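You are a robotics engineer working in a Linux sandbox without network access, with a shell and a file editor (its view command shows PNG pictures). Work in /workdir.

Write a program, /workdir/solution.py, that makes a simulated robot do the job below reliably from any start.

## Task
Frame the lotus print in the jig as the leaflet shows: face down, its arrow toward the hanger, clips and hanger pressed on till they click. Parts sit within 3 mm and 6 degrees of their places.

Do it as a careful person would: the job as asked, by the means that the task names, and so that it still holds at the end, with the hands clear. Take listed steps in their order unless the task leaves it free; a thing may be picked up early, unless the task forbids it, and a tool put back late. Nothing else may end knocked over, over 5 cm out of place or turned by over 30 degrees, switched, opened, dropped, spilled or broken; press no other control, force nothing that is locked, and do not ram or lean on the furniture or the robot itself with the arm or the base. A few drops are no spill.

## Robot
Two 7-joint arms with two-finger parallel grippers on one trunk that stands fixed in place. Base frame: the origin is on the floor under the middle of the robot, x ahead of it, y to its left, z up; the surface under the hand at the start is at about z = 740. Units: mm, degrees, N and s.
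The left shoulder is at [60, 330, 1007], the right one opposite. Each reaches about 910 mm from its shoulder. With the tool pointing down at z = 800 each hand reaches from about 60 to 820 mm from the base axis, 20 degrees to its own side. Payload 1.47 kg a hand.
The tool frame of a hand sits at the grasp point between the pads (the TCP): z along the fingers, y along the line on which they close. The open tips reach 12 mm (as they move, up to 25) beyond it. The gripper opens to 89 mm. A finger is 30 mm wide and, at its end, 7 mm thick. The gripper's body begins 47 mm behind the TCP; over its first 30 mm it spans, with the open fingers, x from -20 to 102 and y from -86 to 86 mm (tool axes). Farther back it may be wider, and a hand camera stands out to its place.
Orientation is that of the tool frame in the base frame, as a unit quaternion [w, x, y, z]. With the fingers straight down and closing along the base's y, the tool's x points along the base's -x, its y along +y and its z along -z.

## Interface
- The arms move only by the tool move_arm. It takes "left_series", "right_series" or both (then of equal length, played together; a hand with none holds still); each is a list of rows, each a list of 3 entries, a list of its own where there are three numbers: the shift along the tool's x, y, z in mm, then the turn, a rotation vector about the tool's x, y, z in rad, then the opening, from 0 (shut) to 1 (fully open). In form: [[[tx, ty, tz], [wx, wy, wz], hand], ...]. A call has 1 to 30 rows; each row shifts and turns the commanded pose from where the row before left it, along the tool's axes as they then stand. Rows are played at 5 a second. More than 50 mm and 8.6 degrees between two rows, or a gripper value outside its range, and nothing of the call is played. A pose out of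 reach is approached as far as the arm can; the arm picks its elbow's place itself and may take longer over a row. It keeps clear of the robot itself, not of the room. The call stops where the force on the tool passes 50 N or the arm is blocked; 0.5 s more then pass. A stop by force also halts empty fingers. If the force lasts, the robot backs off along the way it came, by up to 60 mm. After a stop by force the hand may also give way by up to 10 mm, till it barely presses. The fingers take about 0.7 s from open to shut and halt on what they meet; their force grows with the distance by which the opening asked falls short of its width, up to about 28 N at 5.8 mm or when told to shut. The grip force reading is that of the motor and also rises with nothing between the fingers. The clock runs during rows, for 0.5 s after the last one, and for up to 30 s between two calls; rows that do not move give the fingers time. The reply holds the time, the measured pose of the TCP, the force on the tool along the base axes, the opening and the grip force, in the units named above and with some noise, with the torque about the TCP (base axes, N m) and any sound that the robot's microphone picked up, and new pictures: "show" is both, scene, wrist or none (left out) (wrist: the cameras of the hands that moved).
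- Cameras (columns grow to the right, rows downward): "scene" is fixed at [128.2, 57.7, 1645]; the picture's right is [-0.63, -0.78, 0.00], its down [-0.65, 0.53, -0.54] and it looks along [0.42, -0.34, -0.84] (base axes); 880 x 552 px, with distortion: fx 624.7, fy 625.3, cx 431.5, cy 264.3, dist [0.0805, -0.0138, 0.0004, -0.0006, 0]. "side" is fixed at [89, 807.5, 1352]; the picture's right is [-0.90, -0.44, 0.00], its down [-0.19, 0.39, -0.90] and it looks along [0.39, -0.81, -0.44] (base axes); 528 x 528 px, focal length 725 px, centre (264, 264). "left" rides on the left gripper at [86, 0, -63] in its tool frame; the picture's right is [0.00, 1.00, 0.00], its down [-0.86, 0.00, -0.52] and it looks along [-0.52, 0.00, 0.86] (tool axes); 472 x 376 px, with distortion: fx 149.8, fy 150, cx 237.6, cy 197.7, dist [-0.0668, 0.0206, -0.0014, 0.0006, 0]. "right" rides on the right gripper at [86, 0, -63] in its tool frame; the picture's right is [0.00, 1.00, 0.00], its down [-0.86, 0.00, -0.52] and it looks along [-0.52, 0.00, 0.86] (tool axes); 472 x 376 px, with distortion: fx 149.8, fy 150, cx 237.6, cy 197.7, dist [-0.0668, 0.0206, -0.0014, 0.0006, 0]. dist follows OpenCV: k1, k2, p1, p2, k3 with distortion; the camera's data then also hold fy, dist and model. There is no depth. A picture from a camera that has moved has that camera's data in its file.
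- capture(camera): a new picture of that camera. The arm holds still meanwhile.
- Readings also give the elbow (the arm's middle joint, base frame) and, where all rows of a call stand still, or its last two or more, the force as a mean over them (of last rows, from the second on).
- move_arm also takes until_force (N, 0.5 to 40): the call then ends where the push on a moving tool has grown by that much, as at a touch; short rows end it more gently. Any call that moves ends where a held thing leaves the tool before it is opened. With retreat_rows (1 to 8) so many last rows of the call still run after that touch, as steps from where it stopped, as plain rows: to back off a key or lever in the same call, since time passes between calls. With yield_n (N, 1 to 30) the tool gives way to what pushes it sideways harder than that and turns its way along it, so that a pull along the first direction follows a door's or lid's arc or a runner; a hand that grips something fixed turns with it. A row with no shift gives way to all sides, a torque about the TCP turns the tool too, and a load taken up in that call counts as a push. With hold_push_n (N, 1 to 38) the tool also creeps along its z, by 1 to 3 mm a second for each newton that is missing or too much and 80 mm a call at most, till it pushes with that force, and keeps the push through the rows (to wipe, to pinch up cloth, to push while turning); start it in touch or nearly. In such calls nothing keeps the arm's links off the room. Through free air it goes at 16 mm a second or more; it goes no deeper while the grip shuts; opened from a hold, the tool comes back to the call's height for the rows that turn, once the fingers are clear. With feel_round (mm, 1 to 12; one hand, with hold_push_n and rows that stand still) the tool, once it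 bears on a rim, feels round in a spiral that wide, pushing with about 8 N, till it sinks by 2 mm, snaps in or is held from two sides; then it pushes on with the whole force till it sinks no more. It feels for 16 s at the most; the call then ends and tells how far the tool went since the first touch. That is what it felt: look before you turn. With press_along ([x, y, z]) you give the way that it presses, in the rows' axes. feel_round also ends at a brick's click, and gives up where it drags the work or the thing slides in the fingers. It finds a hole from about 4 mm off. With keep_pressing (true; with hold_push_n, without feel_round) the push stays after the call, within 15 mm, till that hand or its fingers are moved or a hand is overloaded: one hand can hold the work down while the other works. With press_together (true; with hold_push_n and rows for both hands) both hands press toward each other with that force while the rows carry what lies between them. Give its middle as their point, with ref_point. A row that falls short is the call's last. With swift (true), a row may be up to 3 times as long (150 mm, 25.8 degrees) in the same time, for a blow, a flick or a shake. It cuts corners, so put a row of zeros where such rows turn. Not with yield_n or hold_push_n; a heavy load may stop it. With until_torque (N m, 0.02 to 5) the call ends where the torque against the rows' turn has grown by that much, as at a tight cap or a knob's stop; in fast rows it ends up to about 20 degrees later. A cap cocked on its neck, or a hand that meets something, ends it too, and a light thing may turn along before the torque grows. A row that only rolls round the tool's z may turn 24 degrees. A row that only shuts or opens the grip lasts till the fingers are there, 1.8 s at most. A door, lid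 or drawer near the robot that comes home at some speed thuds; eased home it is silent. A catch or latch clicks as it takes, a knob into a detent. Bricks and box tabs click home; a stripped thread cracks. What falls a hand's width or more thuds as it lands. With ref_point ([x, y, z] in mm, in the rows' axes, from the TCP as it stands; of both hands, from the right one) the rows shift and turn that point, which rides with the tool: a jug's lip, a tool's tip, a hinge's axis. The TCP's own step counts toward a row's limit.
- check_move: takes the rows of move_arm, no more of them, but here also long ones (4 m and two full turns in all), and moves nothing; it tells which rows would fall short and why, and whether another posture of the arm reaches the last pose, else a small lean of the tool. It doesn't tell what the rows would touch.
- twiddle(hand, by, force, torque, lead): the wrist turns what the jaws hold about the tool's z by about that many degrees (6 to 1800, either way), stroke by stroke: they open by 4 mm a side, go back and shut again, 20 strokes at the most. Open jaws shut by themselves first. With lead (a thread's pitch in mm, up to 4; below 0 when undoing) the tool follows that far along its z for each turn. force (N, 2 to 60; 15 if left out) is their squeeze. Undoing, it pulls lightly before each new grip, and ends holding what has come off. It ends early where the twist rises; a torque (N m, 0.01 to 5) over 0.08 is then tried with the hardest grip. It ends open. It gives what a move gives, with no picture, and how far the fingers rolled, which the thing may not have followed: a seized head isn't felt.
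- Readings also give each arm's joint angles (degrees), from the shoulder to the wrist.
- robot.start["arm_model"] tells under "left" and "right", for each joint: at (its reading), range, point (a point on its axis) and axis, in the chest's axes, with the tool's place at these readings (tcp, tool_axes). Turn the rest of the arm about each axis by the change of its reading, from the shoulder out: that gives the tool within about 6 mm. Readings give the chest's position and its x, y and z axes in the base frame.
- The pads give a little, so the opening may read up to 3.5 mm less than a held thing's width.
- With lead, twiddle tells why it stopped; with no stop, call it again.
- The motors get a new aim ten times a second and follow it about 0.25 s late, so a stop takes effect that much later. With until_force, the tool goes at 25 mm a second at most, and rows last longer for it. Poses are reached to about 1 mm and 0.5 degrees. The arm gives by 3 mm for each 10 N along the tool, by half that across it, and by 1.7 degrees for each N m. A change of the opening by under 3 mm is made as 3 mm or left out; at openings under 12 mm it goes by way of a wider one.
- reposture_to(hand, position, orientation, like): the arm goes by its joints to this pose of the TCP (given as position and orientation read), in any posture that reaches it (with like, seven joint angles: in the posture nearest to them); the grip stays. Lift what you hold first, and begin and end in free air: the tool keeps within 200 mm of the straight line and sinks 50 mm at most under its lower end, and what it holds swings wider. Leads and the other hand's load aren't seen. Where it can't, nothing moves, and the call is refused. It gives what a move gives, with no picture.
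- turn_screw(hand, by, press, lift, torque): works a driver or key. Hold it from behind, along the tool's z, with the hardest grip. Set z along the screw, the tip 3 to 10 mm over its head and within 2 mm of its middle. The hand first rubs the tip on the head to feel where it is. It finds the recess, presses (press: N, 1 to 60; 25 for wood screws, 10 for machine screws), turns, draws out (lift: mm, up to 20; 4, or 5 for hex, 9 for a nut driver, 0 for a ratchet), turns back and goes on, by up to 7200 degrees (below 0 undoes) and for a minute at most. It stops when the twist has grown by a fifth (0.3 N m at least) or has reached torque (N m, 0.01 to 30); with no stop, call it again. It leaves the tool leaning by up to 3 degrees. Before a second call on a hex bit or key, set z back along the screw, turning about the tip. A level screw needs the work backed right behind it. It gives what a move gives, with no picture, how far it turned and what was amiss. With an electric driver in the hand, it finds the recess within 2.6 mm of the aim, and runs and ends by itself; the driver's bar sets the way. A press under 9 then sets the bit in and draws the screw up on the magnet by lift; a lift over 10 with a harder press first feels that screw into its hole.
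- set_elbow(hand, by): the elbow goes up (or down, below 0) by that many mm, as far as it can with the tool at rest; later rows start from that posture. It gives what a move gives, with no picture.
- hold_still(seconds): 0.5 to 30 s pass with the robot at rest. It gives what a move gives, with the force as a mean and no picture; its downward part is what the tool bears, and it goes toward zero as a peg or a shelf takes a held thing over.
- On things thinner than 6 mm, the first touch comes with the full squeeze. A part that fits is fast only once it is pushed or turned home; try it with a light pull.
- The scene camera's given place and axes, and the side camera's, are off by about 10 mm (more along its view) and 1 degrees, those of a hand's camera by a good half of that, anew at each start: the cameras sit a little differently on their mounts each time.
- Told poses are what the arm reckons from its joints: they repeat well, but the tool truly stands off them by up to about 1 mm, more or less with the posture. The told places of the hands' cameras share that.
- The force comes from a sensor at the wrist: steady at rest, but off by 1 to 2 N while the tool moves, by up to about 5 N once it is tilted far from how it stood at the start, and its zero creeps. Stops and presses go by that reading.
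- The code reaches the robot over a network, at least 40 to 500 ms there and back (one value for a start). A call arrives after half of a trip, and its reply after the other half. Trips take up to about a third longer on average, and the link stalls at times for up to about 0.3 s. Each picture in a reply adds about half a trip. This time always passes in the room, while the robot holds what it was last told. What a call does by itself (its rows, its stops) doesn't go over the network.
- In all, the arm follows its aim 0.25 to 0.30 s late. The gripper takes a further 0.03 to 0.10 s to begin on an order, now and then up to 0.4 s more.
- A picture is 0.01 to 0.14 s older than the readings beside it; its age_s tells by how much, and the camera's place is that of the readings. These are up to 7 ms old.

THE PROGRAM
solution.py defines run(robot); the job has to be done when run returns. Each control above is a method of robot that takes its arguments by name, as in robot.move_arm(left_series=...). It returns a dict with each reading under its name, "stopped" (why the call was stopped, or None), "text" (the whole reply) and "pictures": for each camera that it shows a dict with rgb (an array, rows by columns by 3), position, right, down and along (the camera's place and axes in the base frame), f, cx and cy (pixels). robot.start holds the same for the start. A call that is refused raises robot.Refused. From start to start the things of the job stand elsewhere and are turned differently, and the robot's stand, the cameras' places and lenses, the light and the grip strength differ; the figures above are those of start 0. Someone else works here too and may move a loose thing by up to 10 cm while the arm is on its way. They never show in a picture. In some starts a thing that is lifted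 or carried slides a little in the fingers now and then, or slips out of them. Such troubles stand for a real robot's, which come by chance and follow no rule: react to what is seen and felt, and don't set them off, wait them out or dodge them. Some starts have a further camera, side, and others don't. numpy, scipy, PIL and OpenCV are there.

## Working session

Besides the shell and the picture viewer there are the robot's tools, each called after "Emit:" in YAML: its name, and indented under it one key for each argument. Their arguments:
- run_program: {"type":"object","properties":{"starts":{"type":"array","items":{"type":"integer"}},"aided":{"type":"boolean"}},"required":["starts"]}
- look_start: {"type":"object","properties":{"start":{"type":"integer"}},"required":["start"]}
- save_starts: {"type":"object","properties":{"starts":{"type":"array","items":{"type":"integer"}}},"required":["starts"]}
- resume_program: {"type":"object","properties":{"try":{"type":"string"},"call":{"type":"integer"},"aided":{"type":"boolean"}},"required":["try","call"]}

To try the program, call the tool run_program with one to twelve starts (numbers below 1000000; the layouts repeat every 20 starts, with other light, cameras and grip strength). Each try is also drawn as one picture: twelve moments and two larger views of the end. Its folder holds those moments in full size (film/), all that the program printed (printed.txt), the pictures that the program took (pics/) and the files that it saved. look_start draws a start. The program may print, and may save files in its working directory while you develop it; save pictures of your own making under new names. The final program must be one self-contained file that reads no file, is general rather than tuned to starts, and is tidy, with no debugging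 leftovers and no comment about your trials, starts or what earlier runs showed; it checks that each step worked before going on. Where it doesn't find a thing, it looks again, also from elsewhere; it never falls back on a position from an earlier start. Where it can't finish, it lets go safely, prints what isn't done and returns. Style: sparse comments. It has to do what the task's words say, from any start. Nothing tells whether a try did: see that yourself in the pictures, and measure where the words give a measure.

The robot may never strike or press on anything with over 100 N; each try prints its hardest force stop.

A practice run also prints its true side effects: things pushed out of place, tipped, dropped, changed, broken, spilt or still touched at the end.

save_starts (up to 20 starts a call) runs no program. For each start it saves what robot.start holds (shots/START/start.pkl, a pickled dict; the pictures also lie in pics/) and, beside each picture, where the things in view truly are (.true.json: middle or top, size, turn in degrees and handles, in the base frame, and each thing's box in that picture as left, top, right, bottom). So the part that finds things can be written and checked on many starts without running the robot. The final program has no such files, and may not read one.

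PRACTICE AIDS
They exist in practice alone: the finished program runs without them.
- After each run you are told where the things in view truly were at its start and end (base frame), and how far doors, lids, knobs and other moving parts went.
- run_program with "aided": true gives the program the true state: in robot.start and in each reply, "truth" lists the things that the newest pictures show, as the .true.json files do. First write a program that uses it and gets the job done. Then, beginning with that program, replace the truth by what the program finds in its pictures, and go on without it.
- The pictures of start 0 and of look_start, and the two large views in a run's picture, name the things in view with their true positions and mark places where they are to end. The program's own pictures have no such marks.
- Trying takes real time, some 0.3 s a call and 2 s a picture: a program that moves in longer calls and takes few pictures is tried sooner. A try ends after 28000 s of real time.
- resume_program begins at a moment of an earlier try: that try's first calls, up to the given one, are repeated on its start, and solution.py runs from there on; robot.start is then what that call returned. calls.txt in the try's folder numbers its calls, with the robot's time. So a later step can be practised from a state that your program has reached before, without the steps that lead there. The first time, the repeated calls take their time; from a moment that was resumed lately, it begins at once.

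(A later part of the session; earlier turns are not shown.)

```bash
cd /workdir && wc -l src/*.py && cat src/p6_job.py
```

```text
   227 src/p1_shapes.py
   227 src/p2_vision.py
   286 src/p3_arm.py
   433 src/p4_find.py
   168 src/p5_grasp.py
   306 src/p6_job.py
   687 src/p7_steps.py
  2334 total


# Seats in the jig's axes.
BAR_SEATS = {"right bar": ("long bar", flat(0, -SHORT, 0)), "left bar": ("long bar", flat(0, SHORT, 0, 180)),
             "near bar": ("plain short bar", flat(-LONG, 0, 0, -90)), "far bar": ("pinned short bar", flat(LONG, 0, 0, 90))}
CORNERS = {"near right": (-1, -1), "near left": (-1, 1), "far right": (1, -1), "far left": (1, 1)}
PART_SEATS = {f"{name} key": ("key", flat(x * (LONG - 14), y * (SHORT - 14), BAR_HEIGHT - 6, -45 * x * y)) for name, (x, y) in CORNERS.items()}
PART_SEATS |= {f"{name} clip": ("clip", flat(x * 45, y * (SHORT - PIN_INSET), BAR_HEIGHT + 7, -90 * y)) for name, (x, y) in CORNERS.items()}
PART_SEATS["hanger"] = "hanger", flat(LONG - PIN_INSET, 0, BAR_HEIGHT + 7)
LAYERS = ("pane", "mount", "print", "backing")
LIP, REBATE_X, REBATE_Y = 4.0, LONG - BAR_WIDTH, SHORT - BAR_WIDTH
FORWARD, LEAN = 135.0, 35.0
BOARD = Body([box(-155, 155, -140, 140, -BOARD_HEIGHT, 0)])
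LEAFLET = Body([box(190 + 10 * k, 600, -420, 420, -12, 17.3 * k + 5) for k in range(17)])
WALL = Body([box(-600, 600, -700, -335, -8, 900)])
SHEET_ROOM = Body([box(-SHEET_HALF - 1.5, SHEET_HALF + 1.5, -6, 6, 0, SHEET_HEIGHT + 1)])


class Bench:
    """What is known of the things on the table, and the looks that keep it up to date."""

    def __init__(self, robot):
        self.arm = Arm(robot)
        self.jig = self.rack = self.board = self.front = None
        self.standing, self.room, self.loose, self.seated = dict.fromkeys(SLOTS, 0.0), {}, [], {}
        self.offsets, self.doubts = {True: [(0, 0)] * 2, False: [(-0.5, 0)] * 2}, []

    def fixtures(self):
        scene = [(JIG_BASE, self.jig), (JIG_BLOCKS, self.jig)]
        return scene + ([] if self.rack is None else [(PLATE, self.rack), (RAILS, self.rack)])

    def things(self, without=None):
        for thing, seat in self.seated.values():
            thing.T = self.jig @ seat
        if self.arm.held:
            self.arm.held.T = self.arm.pose @ self.arm.held.in_hand
        things = self.loose + [thing for thing, _ in self.seated.values()]
        return [(thing.body, thing.T) for thing in things if thing is not without]

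    def opaque_sheets(self):
        return [(SHEETS[name], sheet_pose(self.rack, name, slid)) for name, slid in self.standing.items() if name != "pane" and self.rack is not None]

    def scene(self, without=None):
        """All that can hide a thing."""
        return self.fixtures() + self.opaque_sheets() + self.things(without)

    def bars(self, without=None):
        return [thing for thing in self.loose + [thing for thing, _ in self.seated.values()] if "bar" in thing.kind and thing is not without]

    def ground(self, *without):
        """All that a loose thing may lie on."""
        scene = self.fixtures() + [(thing.body, self.jig @ seat) for thing, seat in self.seated.values() if thing.kind not in PARTS]
        scene += [(bar.body, bar.T) for bar in self.bars() if bar in self.loose and bar not in without]
        return Relief(scene + ([] if self.board is None else [(BOARD, self.board)]), self.jig[2, 3] - JIG_FLOOR)

    def relief(self, without=None, sheets=True):
        """All that the hand must keep clear of."""
        if self.jig is None:
            return Relief([(LEAFLET, shift(450, -260, TABLE + JIG_FLOOR))], TABLE + 160)
        scene = self.fixtures() + self.things(without if self.arm.held is None else self.arm.held)
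        scene += [(PIN, thing.T @ shift(x, PIN_INSET, BAR_HEIGHT)) for thing in self.loose + [thing for thing, _ in self.seated.values()]
                  if thing is not without and thing is not self.arm.held for x in PINS.get(thing.kind, ())]
        if self.rack is None:
            scene += [(Body([box(-200, 200, -600, -160, 0, 130)]), self.jig), (LEAFLET, shift(*self.jig[:3, 3]))]
        else:
            scene += [(SHEET_ROOM, sheet_pose(self.rack, name, slid)) for name, slid in self.standing.items() if sheets]
            scene += [(WALL, shift(*self.rack[:3, 3])), (LEAFLET, shift(min(self.jig[0, 3], self.rack[0, 3]), self.rack[1, 3] + 270, self.jig[2, 3]))]
        if self.board is not None:
            scene.append((BOARD, self.board))
        return Relief(scene, self.jig[2, 3] - JIG_FLOOR + (30 if self.board is None else 0))

    def see(self, target, yaw, height, back=40, pitch=5, width=WIDE):
        """Takes a picture of a target from about there, or from as near to that as the arm goes easily."""
        relief, options = self.relief(), []
        for swing, nearer in itertools.product((0, 20, -20, 45, -45), (0, 40, -40, 80, 120)):
            T = viewpoint(target + nearer * unit((SHOULDER - target) * (1, 1, 0)), yaw + swing, height, back, pitch)
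            lift = max(12 - relief.hand_gap(T, width, 8, self.arm.load()), 0)
            T = shift(z=lift) @ T
            options.append((abs(swing) + abs(nearer) + lift + 200 * max(strain(T) - 0.5, 0), T))
        return self.arm.travel(min(options, key=lambda item: item[0])[1], relief, None if self.arm.held else width, look=True)

    def feel_height(self, point, yaw=180, above=14, below=4):
        """Lowers the shut fingers on a point of the jig; gives how far above it they touch."""
        arm, T = self.arm, self.jig @ hand(np.asarray(point) + Z * tip_reach(0), yaw)
        arm.travel(shift(z=above) @ T, self.relief(), 0, 2)
        arm.zero = arm.force
        arm.touch(shift(z=-below) @ T)
        return arm.pose[2, 3] - T[2, 3]

    def calibrate(self):
        """Finds the jig, and on it how the camera sits on the hand."""
        for y in -260, -100, -420, -260:
            self.jig = None
            self.jig = rough_jig([self.see(np.array([490, y, TABLE]), 180, 400, 20, 15)])
            if self.jig is None:
                continue
            stations = (180, 230, 40, 15, WIDE), (120, 220, 50, 10, 40), (65, 170, 50, -5, WIDE), (215, 140, 60, 0, 16), (270, 160, 40, 0, WIDE)
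            self.jig = fit_camera_and_jig([self.see(self.jig[:3, 3], *station) for station in stations])
            if self.jig is not None:
                height = self.feel_height((0, 0, 0))
                log('floor', P(self.jig), height)  #dbg
                self.arm.rise(40)
                if abs(height) < 3:
                    self.jig = shift(z=height) @ self.jig
                    return
        raise Trouble("the jig is not to be found")

    def sight_jig(self, view):
        """Refits the jig in a picture; tells whether it is still about where it was."""
        for radii in (2, 1.5, 1.2), (5, 3, 2, 1.5, 1.2):
            jig, share, tried = fit_jig([view], self.jig, self.fixtures()[2:] + self.opaque_sheets() + self.things(), radii)
            log('jig', (inv(self.jig) @ jig)[:3, 3], share, tried)  #dbg
            if share > (0.8 if radii[0] == 2 else 0.55) and tried > 40:
                self.jig = jig
                return True
        return False

    def find_jig(self):
        for yaw in 180, 230, 130:
            view = self.see(self.jig[:3, 3], yaw, 300, 50, 10)
            if self.sight_jig(view):
                return
            before, rough = self.jig, rough_jig([view], self.opaque_sheets() + [(thing.body, thing.T) for thing in self.loose])
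            for self.jig in nearby(flat(*rough[:2, 3], before[2, 3], yaw_of(rough)), 4) if rough is not None else ():
                if self.sight_jig(view):
                    return
            self.jig = before
        raise Trouble("the jig is not to be found")

    def find_rack(self):
        for y, yaw in (-280, 180), (-200, 220), (-340, 150):
            views = [self.see(self.jig[:3, 3] + (dx, y, 0), yaw + swing, 360, 60, 10) for dx, swing in ((0, 0), (-90, 40))]
            rack = find_rack(views, self.jig, self.standing)
            if rack is not None:
                self.rack = rack
                return
        raise Trouble("the rack is not to be found")

    def sight_rack(self, views):
        """Refits the rack in some pictures; if it has been moved, finds it anew and gives up the step."""
        rack, share, tried = fit_rack(views, self.rack, self.standing, self.fixtures()[:2] + self.things(), (4, 3, 2, 1.5, 1.2))
        log('rack', (inv(self.rack) @ rack)[:3, 3], share, tried)  #dbg
        if share < 0.4 and tried > 40:
            self.find_rack()
            raise Trouble("the rack has been moved")
        self.rack = rack

    def find_bars(self):
        kinds = [kind for name, (kind, _) in BAR_SEATS.items() if name not in self.seated]
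        halves = [LONG if kind == "long bar" else SHORT for kind in kinds]
        for dy, swing in (0, 0), (-90, -50), (50, 30):
            views = [self.see(self.jig[:3, 3] + (dx, y + dy, 0), yaw + swing, height, back, 10)
                     for dx, y, yaw, height, back in ((0, 290, 200, 330, 70), (-20, 260, 270, 280, 40))]
            found = find_bars(views, self.jig, halves)
            if len(found) == len(halves):
                break
        else:
            raise Trouble("a bar is not to be found")
        found.sort(key=lambda item: (-item[0], pin_contrast(views, item[1])))
        self.loose = [thing for thing in self.loose if thing.kind in PARTS] + [Thing(kind, BARS[half], T) for kind, (half, T) in zip(kinds, found)]
        if self.board is None:
            middles = [bar.middle for bar in self.loose if bar.kind not in PARTS]
            self.board = flat(*np.median(middles, 0)[:2], self.jig[2, 3] - JIG_FLOOR + BOARD_HEIGHT, np.median([wrap(yaw_of(T), 180) for _, T in found]))
        for bar in self.bars():
            if bar in self.loose and abs(bar.T[2, 3] - self.board[2, 3]) < 3:
                bar.T = flat(*bar.T[:2, 3], self.board[2, 3], yaw_of(bar.T))

    def feel_bar(self, bar, poses):
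        """Touches a bar's top, and takes of its likely poses the one that agrees best."""
        spot = (22, 12, BAR_HEIGHT)
        felt = apply(bar.T, spot)[2] + self.feel_height(apply(inv(self.jig) @ bar.T, spot), 90 + yaw_of(inv(self.jig) @ bar.T) % 180, 18, 16)
        self.arm.rise(30)
        _, T = max(poses, key=lambda item: item[0] - abs(apply(item[1], spot)[2] - felt) / 20)
        log('felt bar', felt, P(T), felt - apply(T, spot)[2])  #dbg
        bar.T = shift(z=felt - apply(T, spot)[2]) @ T

    def find_fallen_bar(self, bar):
        """Looks for a bar round the place where it was last, and for the loose bars that it may have struck."""
        for swing in 0, 50, -50:
            views = [self.see(np.r_[bar.middle[:2], self.jig[2, 3]], yaw + swing, height, 60, 10) for yaw, height in ((170, 280), (260, 230))]
            self.sight_jig(views[0])
            seats = [self.jig @ seat for name, (kind, seat) in BAR_SEATS.items() if kind == bar.kind and name not in self.seated]
            self.loose.remove(bar)
            poses = fallen_bar_poses(views, bar, self.ground(), self.scene(), seats)
            self.loose.append(bar)
            if not poses:
                continue
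            bar.T = poses[0][1]
            for other in [other for other in self.bars(bar) if other in self.loose and apart(other.middle, bar.middle) < 170]:
                ground = self.ground(other, bar)
                score, T = settle_bar(views, other.body, other.T, ground, self.scene(other))
                other.T = T if score > 0.5 else (fallen_bar_poses(views, other, ground, self.scene(other)) + [(0, other.T)])[0][1]
            if apart(bar.middle, self.jig[:3, 3]) < 125:
                self.feel_bar(bar, poses)
            return
        self.find_bars()

    def find_in_slot(self, sheet):
        """Tells whether a lost sheet stands in its slot."""
        middle = apply(self.rack, (SHEET_X - 20, SLOTS[sheet.kind], 0))
        views = [self.see(middle + y * Y, 180 + y / 4, 260, 50, 10) for y in (-110, 40, 110)]
        slid, share = find_in_slot(views, sheet.kind, self.rack, self.fixtures() + self.opaque_sheets())
        if share > 0.45:
            self.loose.remove(sheet)
            self.standing[sheet.kind] = slid
        return share > 0.45

    def find_sheet(self, sheet):
        """Looks for a sheet round the place where it was last: lying, leaning or in its slot."""
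        name, level = sheet.kind, self.rack[2, 3]
        railed = self.standing.pop(name, None) is not None
        self.loose = [thing for thing in self.loose if thing is not sheet] + [sheet]
        if railed and self.find_in_slot(sheet):
            return
        yaw, ground, foot = bearing(sheet.T[:, 0]), self.ground(), grid(shift(), (-88, 89), (-63, 64), 6).reshape(-1, 3)
        for swing, spread, least in (0, 1, 0.5), (35, 1.5, 0.4), (-35, 2.2, 0.25):
            views = [self.see(np.r_[sheet.middle[:2], level] + y * Y, 180 + swing + y / 4, 270, 50, 10) for y in (-120, -10, 100)]
            self.sight_jig(views[2])
            places = grid(shift(*sheet.middle[:2]), (-30 * spread, 31 * spread), (-120 * spread, 71 * spread), 10).reshape(-1, 3)
            starts = [ground.resting(flat(*place, yaw + 7 * spread * k), foot) @ lying(name) for place in places for k in range(-3, 4)]
            starts += [flat(*place + level * Z, yaw_of(self.rack)) @ turn(X * lean) for place in places for lean in range(-40, 41, 8)]
            T, evidence = find_sheet(views, name, starts, self.opaque_sheets())
            if evidence > least:
                break
        else:
            if not railed and self.find_in_slot(sheet):
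                return
            raise Lost(sheet, "is not to be found")
        turned = [T @ flip for flip in SHEET_FLIPS if name == "print" and shows_arrow(views, T @ flip)]
        sheet.T = turned[0] if turned else T @ SHEET_FLIPS[int(name == "print" and T[2, 1] < 0 and tilt_of(T) > 45)]
        slid = inv(sheet_pose(self.rack, name)) @ T
        log('sheet found', name, P(inv(self.jig) @ sheet.T @ inv(lying(name))), P(slid), len(turned))  #dbg
        if tilt_of(slid) < 9 and abs(slid[1:3, 3]).max() < 6:
            self.loose.remove(sheet)
            self.standing[name] = slid[0, 3]

    def find_parts(self):
        """Looks for the loose small parts round the rack."""
        yaw = yaw_of(self.rack)
        if self.standing:
            stations = [(SHEET_X, y, 180, 235, 20, 10) for y in (140, 60, 0, -60, -150)]
        else:
            stations = [(SHEET_X, y, 180, 200, 30, 5) for y in (130, 0, -140)]
        stations += [(-100, -130, 130, 200, 50, 5), (-120, 0, 200, 200, 20, 5), (-110, 120, 270, 200, 50, 5)]
        views = [self.see(apply(self.rack, (x, y, 0)), yaw + swing, *rest) for x, y, swing, *rest in stations]
        self.loose = [thing for thing in self.loose if thing.kind not in PARTS or apply(inv(self.rack), thing.middle)[1] > 200]
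        self.sight_rack(views)
        self.front = self.front or table_front(views, self.rack)
        self.room = self.room or {name: room_behind(views, self.rack, name, self.scene()) for name in self.standing}
        for kind in COUNTS:
            self.collect(views, kind, grid(self.rack, (-235, 200), (-250, 200), 2))

    def look_round(self, place, kind):
        """Looks for a small part that has gone astray near a place."""
        place = np.r_[place[:2], self.jig[2, 3]]
        views = [self.see(place, yaw, height, 50, 5) for yaw, height in ((130, 210), (230, 210), (290, 260))]
        self.collect(views, kind, grid(shift(*place), (-160, 160), (-160, 160), 2))

    def collect(self, views, kind, points):
        """Adds to the loose things the likeliest parts of a kind that the views show, as many as are missing."""
        known = self.loose + [thing for thing, _ in self.seated.values()]
        wanted = COUNTS[kind] - sum(thing.kind == kind for thing in known)
        scene, ground, found = self.scene(), self.ground(), []
        points = points[points[..., 0].max(1) > self.front]
        points[..., 2] = ground.height(points) + 6
        for strength, point in spot_parts(views, kind, points, self.opaque_sheets()):
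            if sum(score > 0.6 for score, _ in found) >= wanted or strength < 0.3:
                break
            if any(thing.kind in PARTS and thing.body.distance(thing.T, point) < 8 for thing in known + [part for _, part in found]):
                continue
            T, sure = find_part(views, kind, point, scene, ground)
            if sure > (0.3 if kind == "hanger" else 0.5):
                found.append((strength * sure, Thing(kind, PARTS[kind], T)))
        self.loose += [part for _, part in sorted(found, key=lambda item: -item[0])[:wanted]]

    def inspect(self, part):
        """Measures a small part from close by, from two sides."""
        relief, point, options = self.relief(), part.middle, []
        hiding = self.opaque_sheets() + self.fixtures()
        for yaw, pitch, back in itertools.product(range(0, 360, 20), (0, 15), (45, 15)):
            T = viewpoint(point, yaw, 115, back, pitch)
            lift = max(10 - relief.hand_gap(T, WIDE), 0)
            T = shift(z=lift) @ T
            eye = apply(T, MOUNT[:3, 3])
            if strain(T) < 0.8 and in_sight(eye, point + [(0, 0, 3), (9, 0, 3), (-9, 0, 3), (0, 9, 3), (0, -9, 3)], hiding):
                options.append((lift + 0.2 * pitch + 0.3 * (45 - back) + 20 * strain(T), unit(point - eye), T))
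        if not options:
            raise Trouble(f"the {part.kind} is out of sight")
        now = wrist_turn(self.arm.pose)
        first = min(options, key=lambda item: item[0] + 0.08 * abs(wrist_turn(item[2]) - now))
        second = min(options, key=lambda item: item[0] + 150 * abs(np.linalg.norm(item[1] - first[1]) - 0.5)
                     + 0.08 * abs(wrist_turn(item[2]) - wrist_turn(first[2])))
        views = [self.arm.travel(T, relief, WIDE, look=True) for _, _, T in (first, second)]
        ground = self.ground()
        points = grid(shift(*point), (-30, 31), (-30, 31), 1.5)
        points[..., 2] = ground.height(points) + 6
        spots = [spot for strength, spot in spot_parts(views, part.kind, points, self.opaque_sheets()) if strength > 0.3]
        fits = []
        for spot in [point] + sorted(spots, key=lambda spot: apart(spot, point))[:2]:
            fits.append(find_part(views, part.kind, spot, self.scene(part), ground))
            if fits[-1][1] > 0.6:
                break
        T, sure = max(fits, key=lambda item: item[1])
        if sure < (0.3 if part.kind == "hanger" else 0.45):
            raise Lost(part)
        part.T = T @ turn(X * 180) if part.kind == "key" and T[2, 2] < 0 else T
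```

```bash
cd /workdir && cat src/p7_steps.py | head -420
```

```text
class Job(Bench):
    """The steps of the leaflet."""

    def shove(self, start, end):
        """Lowers the shut fingers beside a thing and pushes it along."""
        arm = self.arm
        arm.travel(shift(z=20) @ start, self.relief(), 0)
        arm.failed.append(start)
        arm.reach(shift(z=-1) @ start, force=1.5, step=1.2)
        above = shift(z=arm.pose[2, 3] - start[2, 3] + 0.4)
        if above[2, 3] < 2.5:
            arm.reach(above @ start, above @ end, force=4, step=2)
        log('shoved', P(start), above[2, 3], (arm.pose - end)[:3, 3], arm.force)  #dbg
        arm.move(shift(*2 * unit((start - end)[:3, 3])) @ arm.pose, settle=0)
        arm.rise(30, 10)

    def free_bar(self, bar, seat):
        """Pushes a bar, or one beside it, so that there is room to grip it."""
        options, ground = [], self.ground(*self.loose)
        for pushed in [other for other in self.bars() if other in self.loose and apart(other.middle, bar.middle) < 130]:
            before = pushed.T
            for start, end, pushed.T in list(bar_pushes(pushed, self.relief(pushed), ground)):
                grip = self.arm.is_new(start) and next(self.arm.untried(bar_grips(bar, self.jig @ seat, self.relief(bar))), None)
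                if grip:
                    cost = apart(start[:3, 3], end[:3, 3]) + abs(inv(grip.in_hand)[0, 3]) + 6 * (BAR_WIDTH + 11 - grip.opening)
                    options.append((cost, start, end, pushed, pushed.T))
            pushed.T = before
        log('free bar', len(options), [round(o[0]) for o in options])  #dbg
        if not options:
            raise Lost(bar, "lies where it cannot be gripped")
        _, start, end, pushed, after = min(options, key=lambda item: item[0])
        self.shove(start, end)
        pushed.T = after
        self.find_fallen_bar(pushed)

    def pick_bar(self, kind, seat):
        """Takes the nearest bar of a kind that can be gripped, after a last look from just above it."""
        for _ in range(3):
            bars = sorted((bar for bar in self.loose if bar.kind == kind), key=lambda bar: apart(bar.middle, self.jig[:3, 3]))
            pairs = ((bar, grip) for bar in bars for grip in self.arm.untried(bar_grips(bar, self.jig @ seat, self.relief(bar))))
            bar, grip = next(pairs, (bars[0], None))
            if grip:
                break
            self.free_bar(bar, seat)
        else:
            raise Lost(bar, "lies where it cannot be gripped")
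        view = self.arm.travel(shift(z=28) @ grip.tool, self.relief(), grip.opening, look=True)
        T, share, _ = fit_pose([view], [bar.body], bar.T, [5, 5, 0.3, 0.3, 0.1, 3], self.scene(bar), radii=(7, 5, 3, 2, 1.5), spacing=3)
        log('bar again', (inv(bar.T) @ T)[:3, 3], rotvec_of(inv(bar.T) @ T), share)  #dbg
        if share < 0.45:
            raise Lost(bar)
        bar.T = T
        self.arm.take(bar, grip._replace(tool=bar.T @ inv(grip.in_hand)))
        return bar

    def hover(self, place):
        """Goes to the pose place(), which hangs on where the jig is, and gives a picture that shows the jig there."""
        for _ in range(3):
            view = self.arm.travel(place(), self.relief(), look=True)
            if self.sight_jig(view):
                return view
            self.find_jig()
        raise Trouble("the jig cannot be made out")

    def sight_held(self, view, *sigmas, **options):
        """Refits the held thing; a sigma is how far it may have slid and turned in tool axes, and later ones must fit clearly better."""
        held = self.arm.held
        pads = shift(z=tip_reach(held.grip) - 5)

        def in_hand(x):
            return nudge(pads, x) @ inv(pads) @ held.in_hand

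        def model(x, view):
            return [(held.body, view.seen(view.tool @ in_hand(x)))]

        fits = [(*fit([view], model, sigma, self.scene(held), start=[0, 0, 0, 0, pitch, 0], **options), rank)
                for rank, sigma in enumerate(sigmas) for pitch in ((0, 8, -8) if rank else (0,))]
        x, share, _, _ = max(fits, key=lambda item: item[1][0] - 0.06 * item[3])
        log('in hand', held.kind, x, np.array([f[1][0] for f in fits]))  #dbg
        if share[0] > 0.35:
            held.in_hand = in_hand(x)
        return share[0] > 0.35

    def lower_bar(self, seat):
        """Lowers the held bar wide of its neighbours, draws it in over the blocks and lays it down."""
        arm, bar = self.arm, self.arm.held

        def at(along, inward, z):
            return self.jig @ seat @ shift(along, inward, z) @ inv(bar.in_hand)

        for places in ((0, 0.2), (0, 1), (1, 0.8), (-1, 0.8)), ((0, 2), (2, 1.2), (-2, 1.2), (0, -1), (0, 0.2)):
            self.sight_held(self.hover(lambda: at(0, -1.5, 24)), [3, 0.7, 0.3, 0.1, 0.1, 0.7], [4, 0.7, 4, 0.3, 8, 0.4], [4, 1, 4, 5, 8, 0.4],
                            radii=(6, 4, 3, 2, 1.5, 1.2), tinted=False)
            for along, inward in places:
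                arm.move(at(along, -1.5, 19), 10)
                arm.touch(at(along, -1.5, 10.5), at(along, inward, 10.5), at(along, inward, -3), force=2.5, step=2)
                log('bar down', (inv(self.jig @ seat) @ arm.pose @ bar.in_hand)[:3, 3], arm.force, arm.reply['right_moment'])  #dbg
                if at(0, 0, 3)[2, 3] <= arm.pose[2, 3] < at(0, 0, 7)[2, 3]:
                    arm.touch(at(along, inward, -3), force=4, step=1)
                    log('bar pressed', (inv(self.jig @ seat) @ arm.pose @ bar.in_hand)[:3, 3], arm.force, arm.reply['right_moment'])  #dbg
                if arm.pose[2, 3] < at(0, 0, 3)[2, 3]:
                    return arm.release(7)
        arm.release(7)
        raise Lost(bar, "does not go down into the jig")

    def lying_at(self, kind, seat):
        """The loose thing of a kind that lies at a seat already, or None."""
        return next((thing for thing in self.loose if thing.kind == kind and np.linalg.norm((thing.T - self.jig @ seat)[:3, 3]) < 3.5), None)

    def seat_bar(self, name):
        kind, seat = BAR_SEATS[name]
        for again in range(3):
            bar = self.lying_at(kind, seat)
            if again or self.arm.held or bar is None:
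                bar = self.arm.held or self.pick_bar(kind, seat)
                self.lower_bar(seat)
            view = self.see(apply(bar.T, (0, 30, 0)), yaw_of(self.jig @ seat) + 90, 170, 0, 0)
            self.sight_jig(view)
            bar.T, share, _ = fit_pose([view], [bar.body], self.jig @ seat, [1, 2, 0.3, 0.2, 0.2, 1], self.scene(bar), tinted=False)
            miss = abs(apply(inv(self.jig @ seat) @ bar.T, bar.body.corners) - bar.body.corners)[:, 1].max()
            log('bar seated', name, (inv(self.jig @ seat) @ bar.T)[:3, 3], rotvec_of(inv(self.jig @ seat) @ bar.T), share, miss)  #dbg
            if share < 0.55:
                raise Lost(bar)
            if miss < 2.5:
                self.loose.remove(bar)
                self.seated[name] = bar, inv(self.jig) @ bar.T
                return
        raise Trouble(f"the {name} does not sit right")

    def grip_sheet(self, name, along=0.0):
        """Takes a sheet in the rack by its top edge."""
        arm, sheet = self.arm, Thing(name, SHEETS[name], None)
        G = hand((along, 0, SHEET_HEIGHT - 13 + tip_reach(THICK[name])), 180)
        self.sight_rack([arm.travel(shift(z=45) @ sheet_pose(self.rack, name, self.standing[name]) @ G, self.relief(), 44, look=True)])
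        sheet.T = sheet_pose(self.rack, name, self.standing[name])
        arm.move(shift(z=18) @ sheet.T @ G)
        arm.take(sheet, Grip(sheet.T @ G, inv(G), THICK[name], 44))
        return sheet

    def draw_sheet(self, name, goal, along, lift):
        """Takes a sheet in the rack and draws it along between its rails."""
        arm, start = self.arm, self.standing[name]
        sheet = self.grip_sheet(name, along)
        before = arm.pose
        try:
            arm.reach(shift(z=lift) @ before, shift(*self.rack[:3, 0] * (goal - start) + lift * Z) @ before, force=4, step=5)
        finally:
            self.standing[name] = start + (arm.pose - before)[:3, 3] @ self.rack[:3, 0]
        log('slid', name, goal, self.standing[name], arm.force)  #dbg
        return sheet

    def slide_sheet(self, name, goal, lean=0):
        """Moves a sheet along its rails, and leaves it leaning a little to one side."""
        arm = self.arm
        sheet = self.draw_sheet(name, goal, np.clip(10 - SHEET_X - (self.standing[name] + goal) / 2, -65, 65), 1.5)
        arm.move(shift(*self.rack[:3, 1] * 4 * lean - 1.5 * Z) @ arm.pose @ turn(X * 2 * lean), settle=0)
        arm.release(44 - sheet.grip)
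        arm.rise(25, 12)

    def slides_for(self, points, margin):
        """Where to slide the sheets that stand in the way of some points (rack axes), and at what cost."""
        litter = np.concatenate([apply(inv(self.rack) @ part.T, WIRES[part.kind]) for part in self.loose if part.kind in PARTS])
        cost, slides = 0, {}
        for name, now in self.standing.items():
            near = points[(abs(points[:, 1] - SLOTS[name]) < margin) & (points[:, 2] < SHEET_HEIGHT + 8), 0] - SHEET_X
            back, forward = near.max(initial=-np.inf) + SHEET_HALF + 0.7 * margin, near.min(initial=np.inf) - SHEET_HALF - 0.7 * margin
            if forward < now < back:
                track = litter[abs(litter[:, 1] - SLOTS[name]) < 4, 0] - SHEET_X
                goals = [min(back + 15, self.room[name])] * int(back < self.room[name]) + [max(forward - 8, -FORWARD)] * int(forward > -FORWARD)
                price, slides[name] = min([(1 + abs(goal) / 100 + 2 * (abs(track - goal) < SHEET_HALF + 2).any(), goal) for goal in goals], default=(np.inf, now))
                cost += price
        return cost, slides

    def pinch_plans(self, part):
        """Yields (cost, slides, None) for the grips of a part that the sheets can be cleared for."""
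        tried = set()
        for grip in self.arm.untried(part_grips(part, self.relief(part, False), self.rack[:3, 0], lambda in_hand: False)):
            if grip.tool[:3, :3].round(2).tobytes() not in tried:
                tried.add(grip.tool[:3, :3].round(2).tobytes())
                points = np.r_[finger_points(grip.opening), housing_points(grip.opening)]
                cost, slides = self.slides_for(apply(inv(self.rack) @ grip.tool, np.r_[points, points - 15 * Z, points - 30 * Z]), 13)
                yield cost + len(tried) / 10, slides, None

    def rake_plans(self, part):
        """Yields (cost, slides, stroke) for drawing a part along its lane with one of the open fingers."""
        corners, relief = apply(inv(self.rack) @ part.T, part.body.corners), self.relief(part, False)
        x, y, _ = corners.mean(0)
        lane = np.clip(60 * round(y / 60), -120, 120)
        for (way, goal), yaw, aside, width in itertools.product(((-1, -50), (1, 90)), (90, 270), (0, 1, -1, 2, -2), (WIDE, 70, 50)):
            start = way * ((way * corners[:, 0]).min() - 3 + width / 2)
            T = hand((start, lane + aside, 4.5 + tip_reach(width)), yaw)
            if way * (goal - x) > 10 and relief.gap(self.rack @ T, finger_points(width), 2) > 2 and strain(self.rack @ T) < 1:
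                end = shift(goal - x + 3 * way) @ T
                cost, slides = self.slides_for(np.concatenate([apply(U, housing_points(width)) for U in (T, end)]), 6.5)
                wide = relief.gap(self.rack @ T, finger_points(width), 3) > 2
                yield cost + 2 + way / 2 + abs(aside) / 10 - wide, slides, (T, end, width)

    def make_room(self, part):
        """Slides sheets along their rails, and a part along its lane, so that the hand can get at it; tells whether there was a way."""
        cost, slides, stroke = min([*self.pinch_plans(part), *self.rake_plans(part)], key=lambda plan: plan[0], default=(np.inf, {}, None))
        log('make room', apply(inv(self.rack), part.middle), cost, slides, stroke and (P(stroke[0]), P(stroke[1]), stroke[2]))  #dbg
        if cost == np.inf:
            return False
        for name, goal in slides.items():
            self.slide_sheet(name, goal, np.sign(SLOTS[name] - apply(inv(self.rack), part.middle)[1]))
        if stroke:
            self.rake(part, *stroke)
        return True

    def rake(self, part, start, end, width):
        arm = self.arm
        self.sight_rack([arm.travel(self.rack @ shift(z=140) @ start, self.relief(), width, look=True)])
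        arm.reach(self.rack @ shift(z=26) @ start, step=5)
        arm.reach(self.rack @ start, force=2.5, step=2)
        above = (inv(self.rack) @ arm.pose - start)[2, 3]
        if above < 3:
            arm.reach(self.rack @ shift(z=2 * above) @ end, force=4, step=5)
            part.T = shift(*(arm.pose - self.rack @ start)[:2, 3]) @ part.T
        log('raked', above, (inv(self.rack) @ arm.pose - end)[:3, 3], arm.force)  #dbg
        arm.rise(135, 15, settle=0)

    def set_down(self):
        """Lays the held small part on the empty board, as near to upright as the wrist can tip it."""
        arm, part = self.arm, self.arm.held
        relief, options = self.relief(), []
        pitch, _ = tipping(part.kind, part.in_hand)
        points = np.r_[arm.load(), finger_points(part.grip), finger_points(part.grip + 10)]
        for x, y, yaw in itertools.product((-70, -20, 30), (-50, 0), range(0, 360, 20)):
            spot, T = apply(self.board, (x, y, 0)), hand((0, 0, 0), yaw, pitch)
            T = shift(*(spot - apply(T, part.in_hand[:3, 3]))[:2], spot[2] - apply(T, points)[:, 2].min()) @ T
            crowd = sum(apart(thing.middle, spot) < 45 for thing in self.loose if thing is not part)
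            if relief.gap(T, housing_points(part.grip + 10), 8) > 3:
                options.append((crowd + max(strain(T), strain(shift(z=40) @ T)) + apart(spot, SHOULDER) / 1000 + abs(wrist_turn(T)) / 900, T))
        if not options:
            raise Trouble(f"there is no room to lay the {part.kind} down")
        T = min(options, key=lambda item: item[0])[1]
        arm.travel(shift(z=14) @ T, relief, settle=0)
        arm.reach(shift(z=-4) @ T, force=1.5, step=2)
        log('set down', part.kind, pitch, _, arm.pose[2, 3] - T[2, 3], arm.force)  #dbg
        arm.release(12)
        arm.rise(25, 8)
        self.loose.remove(part)
        self.loose.insert(0, part)

    def seat_poses(self, part, in_hand, seat, relief):
        """The easy tool poses, best first, that have a held part at its seat."""
        poses = [self.jig @ seat @ turn(Z * flip) @ inv(in_hand) for flip in ((0, 180) if part.kind == "key" else (0,))]
        return sorted((T for T in poses if strain(T) < 0.8 and relief.gap(T, housing_points(26), 4) > 0), key=strain)

    def choose(self, kind, grips):
        """A loose part of a kind that can be gripped, or else a part that is in the way of one."""
        for look in None, self.find_parts, lambda: self.look_round(self.jig[:3, 3], kind), lambda: self.look_round(self.board[:3, 3], kind):
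            if look:
                look()
            wanted = [part for part in self.loose if part.kind == kind]
            beside = [part for part in self.loose if part.kind in PARTS and part.kind != kind and any(apart(part.middle, other.middle) < 45 for other in wanted)]
            for parts in wanted, beside:
                for part in parts:
                    if next(grips(part), None):
                        return part
                for part in parts if self.standing else ():
                    self.inspect(part)
                    if next(grips(part), None) or self.make_room(part):
                        return part
            if wanted and look:
                raise Trouble(f"no {kind} can be reached")
        raise Trouble(f"no {kind} is to be found")

    def fetch(self, kind, seat):
        """Gets a part into the hand so that it can go to its seat, setting it upright on the board first if need be."""
        arm = self.arm

        def grips(part):
            relief = self.relief(part)
            return arm.untried(part_grips(part, relief, self.rack[:3, 0], lambda in_hand: part.kind == kind and self.seat_poses(part, in_hand, seat, relief)))

        for _ in range(7):
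            part = self.choose(kind, grips)
            self.inspect(part)
            grip = next(grips(part), None)
            if grip is None:
                continue
            log('pinch', part.kind, P(part.T), grip[2:], np.round(yaw_and_lean(grip.tool)[0]), yaw_and_lean(grip.tool)[1], grip.in_hand[:3, 3])  #dbg
            view = arm.travel(grip.tool @ shift(z=-30), self.relief(), grip.opening, look=True)
            if view.shows(part.middle, self.scene(part)):
                evidence, area = Patch(view, part.kind, part.middle, self.scene(part)).evidence(part.T)
                log('last look', part.kind, evidence / (area + 1), area)  #dbg
                if evidence < 0.1 * area:
                    raise Lost(part)
            arm.take(part, grip)
            arm.move(arm.pose @ shift(z=-30), 12, 0)
            if grip.direct:
                return part
            self.set_down()
        raise Trouble(f"no {kind} comes to lie so that it can be gripped")

    def aim_part(self, seat):
        """Shows the camera the held part over its seat; gives that seat, as seen, and the tool pose that has the part in it."""
        arm, part = self.arm, self.arm.held
        key = part.kind == "key"
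        mark = shift(z=6 if key else -7)
        for _ in range(2):
            poses = self.seat_poses(part, part.in_hand, seat, self.relief())
            if not poses:
                break
            around = apply(self.jig @ seat @ mark, 1.2 * POCKET.corners if key else np.c_[disc(0, 0, 5.5, 8), np.full(8, 3)])
            for back, height in (0, 26), (7, 26), (7, 33), (14, 33), (20, 40):
                T = shift(*height * Z - back * unit(poses[0][:3, 0] * (1, 1, 0))) @ poses[0]
                if in_sight(apply(T, MOUNT[:3, 3]), around, [(part.body, T @ part.in_hand)]):
                    break
            view = arm.travel(T, self.relief(), look=True)
            if not self.sight_held(view, [1.5, 0.4, 0.01, 0.01, 0.01, 0.3], spacing=1.5):
                break
            if key:
                found = find_pocket(view, self.jig @ seat @ mark, self.things())
            else:
                found = find_pin(view, apply(self.jig @ seat, mark[:3, 3]), [(part.body, part.T)])
                found = None if found is None else flat(*found, yaw_of(self.jig @ seat))
            if found is not None:
                log('seat', part.kind, back, height, (inv(self.jig @ seat) @ found @ inv(mark))[:3, 3], yaw_of(inv(self.jig @ seat) @ found))  #dbg
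                goals = [found @ inv(mark) @ turn(Z * flip) @ inv(part.in_hand) for flip in (0, 180)]
                return inv(self.jig) @ found @ inv(mark), min(goals, key=lambda T: np.linalg.norm(rotvec_of(inv(arm.pose) @ T)))
            self.find_jig()
        return None, None

    def feel_in(self, goal):
        """Dabs the held part down round a tool pose till it sinks into its pocket or onto its pin; tells whether it did."""
        arm, part = self.arm, self.arm.held
        key = part.kind == "key"
        rim, sunk = (11.6, 3.5) if key else (4.5, 2.3)
        sight = apply(goal, MOUNT[:3, 3]) - apply(goal, part.in_hand[:3, 3])
        level, slant = flat(*goal[:3, 3], bearing(sight)), np.hypot(*sight[:2]) / sight[2]
        arm.move(shift(z=rim + 9) @ goal, 10, 2)
        arm.zero = arm.force  #dbg
        top, dabs = rim, []
        for _ in range(20):
            # What is lower in the hand than it was taken to be is also farther from the camera.
            slid = np.array([0.85 * slant * (top - rim), 0])
            spot = likeliest_spot(np.mean(self.offsets[key], 0) + slid, dabs, top - sunk)
            T = shift(*level[:3, :2] @ spot) @ goal
            arm.touch(shift(z=top + 2.5) @ T, shift(z=top - rim - 1) @ T, force=4.5, step=1.2)
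            dabs.append(apply(inv(level), arm.pose[:3, 3]))
            log('dab', part.kind, spot, dabs[-1], arm.force - arm.zero, arm.reply['right_moment'])  #dbg
            if dabs[-1][2] < top - sunk:
                self.offsets[key].append(dabs[-1][:2] - slid)
                log('entered', part.kind, len(dabs), dabs[-1], top, slant, yaw_and_lean(goal))  #dbg
                return True
            top = max(dab[2] for dab in dabs[-4:])
            arm.rise(top + 3 - dabs[-1][2], settle=0)
        return False

    def sight_part(self, part, seat):
        """Measures a part that should be in its seat, from two sides; gives its pose in the seat's axes, or None."""
        along = yaw_of(self.jig @ seat)
        views = [self.see(apply(self.jig @ seat, part_middle(part.kind)), yaw, 105, 25, 10)
                 for yaw in sorted((along + 45 + 90 * np.arange(4)) % 360, key=lambda yaw: abs(yaw - 180))[:2]]
        fits = [fit_pose(views, [part.body], self.jig @ seat @ turn(Z * yaw), [1.5, 1.5, 0.5, 0.3, 0.3, 6], self.scene(part), spacing=1.5) for yaw in (0, 8, -8, 18, -18)]
        T, share, _ = max(fits, key=lambda item: item[1])
        log('seated', part.kind, (inv(self.jig @ seat) @ T)[:3, 3], rotvec_of(inv(self.jig @ seat) @ T), share, _, [(round(yaw_of(inv(self.jig @ seat) @ f[0]), 1), round(f[1], 2)) for f in fits])  #dbg
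        return inv(self.jig @ seat) @ T if share > 0.45 else None

    def twist(self, part, seat, angle):
        """Turns a clip or the hanger on its pin."""
        arm = self.arm
        yaw = min(yaw_of(self.jig @ seat) + 180 * np.arange(2), key=lambda yaw: strain(hand(apply(self.jig, seat[:3, 3]), yaw)) + abs(wrap(yaw - 180)) / 900)
        T = hand(apply(self.jig @ seat, (0, 0, tip_reach(14) - 2)), yaw)
        arm.travel(shift(z=22) @ T, self.relief(), 26)
        arm.reach(T)
        arm.jaws(0)
        arm.play(line(arm.pose, arm.pose @ turn(Z * -angle), degrees=3), 1)
        log('twisted', angle, arm.width, arm.force, arm.reply['right_moment'])  #dbg
        arm.jaws(26)
        arm.rise(25, 12, settle=0)

    def start_part(self, kind, seat):
        """Gets a part into its pocket or onto its pin and lets it go; gives the part and its seat as seen."""
        arm = self.arm
        part = arm.held or self.fetch(kind, seat)
        for _ in range(2):
            seen, goal = self.aim_part(seat)
            if goal is not None and self.feel_in(goal):
                arm.release(7)
                arm.rise(25, 10, settle=0)
                part.T = self.jig @ seen
                return part, seen
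        self.set_down()
        raise Trouble(f"the {kind} does not find its place")

    def align(self, part, seat):
        """Turns a clip or the hanger on its pin till it points the right way; once pressed on, it turns no more."""
        for limit in 2, 2.5, 3, 4:
            T = self.sight_part(part, seat)
            if T is None or np.linalg.norm(T[:3, 3] - Z) > 3:
                raise Lost(part, "is not on its pin")
            if abs(yaw_of(T)) < limit:
                return
            self.twist(part, seat, -yaw_of(T))
        raise Lost(part, "does not turn on its pin")

    def seat_part(self, name):
        arm, (kind, seat) = self.arm, PART_SEATS[name]
        arm.clicked, seen = False, seat
        part = self.lying_at(kind, seat)
        if part is None or arm.held:
            part, seen = self.start_part(kind, seat)
        if kind != "key" and not arm.clicked:
            self.align(part, seen)
        height = self.feel_height(apply(seen, (0, 0, HALF_HEIGHT[kind])), above=14)
        log('height', name, height)  #dbg
        if height < 3.5 if kind != "key" else height > 1:
            before = arm.pose[2, 3]
            arm.push(20 if kind == "key" else 34)
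            height += arm.pose[2, 3] - before
        arm.rise(25, 12, settle=0)
        if height > 1.8 and not arm.clicked or height < -4:
            raise Lost(part, "has not gone home")
        self.loose.remove(part)
        self.seated[name] = part, seen
```

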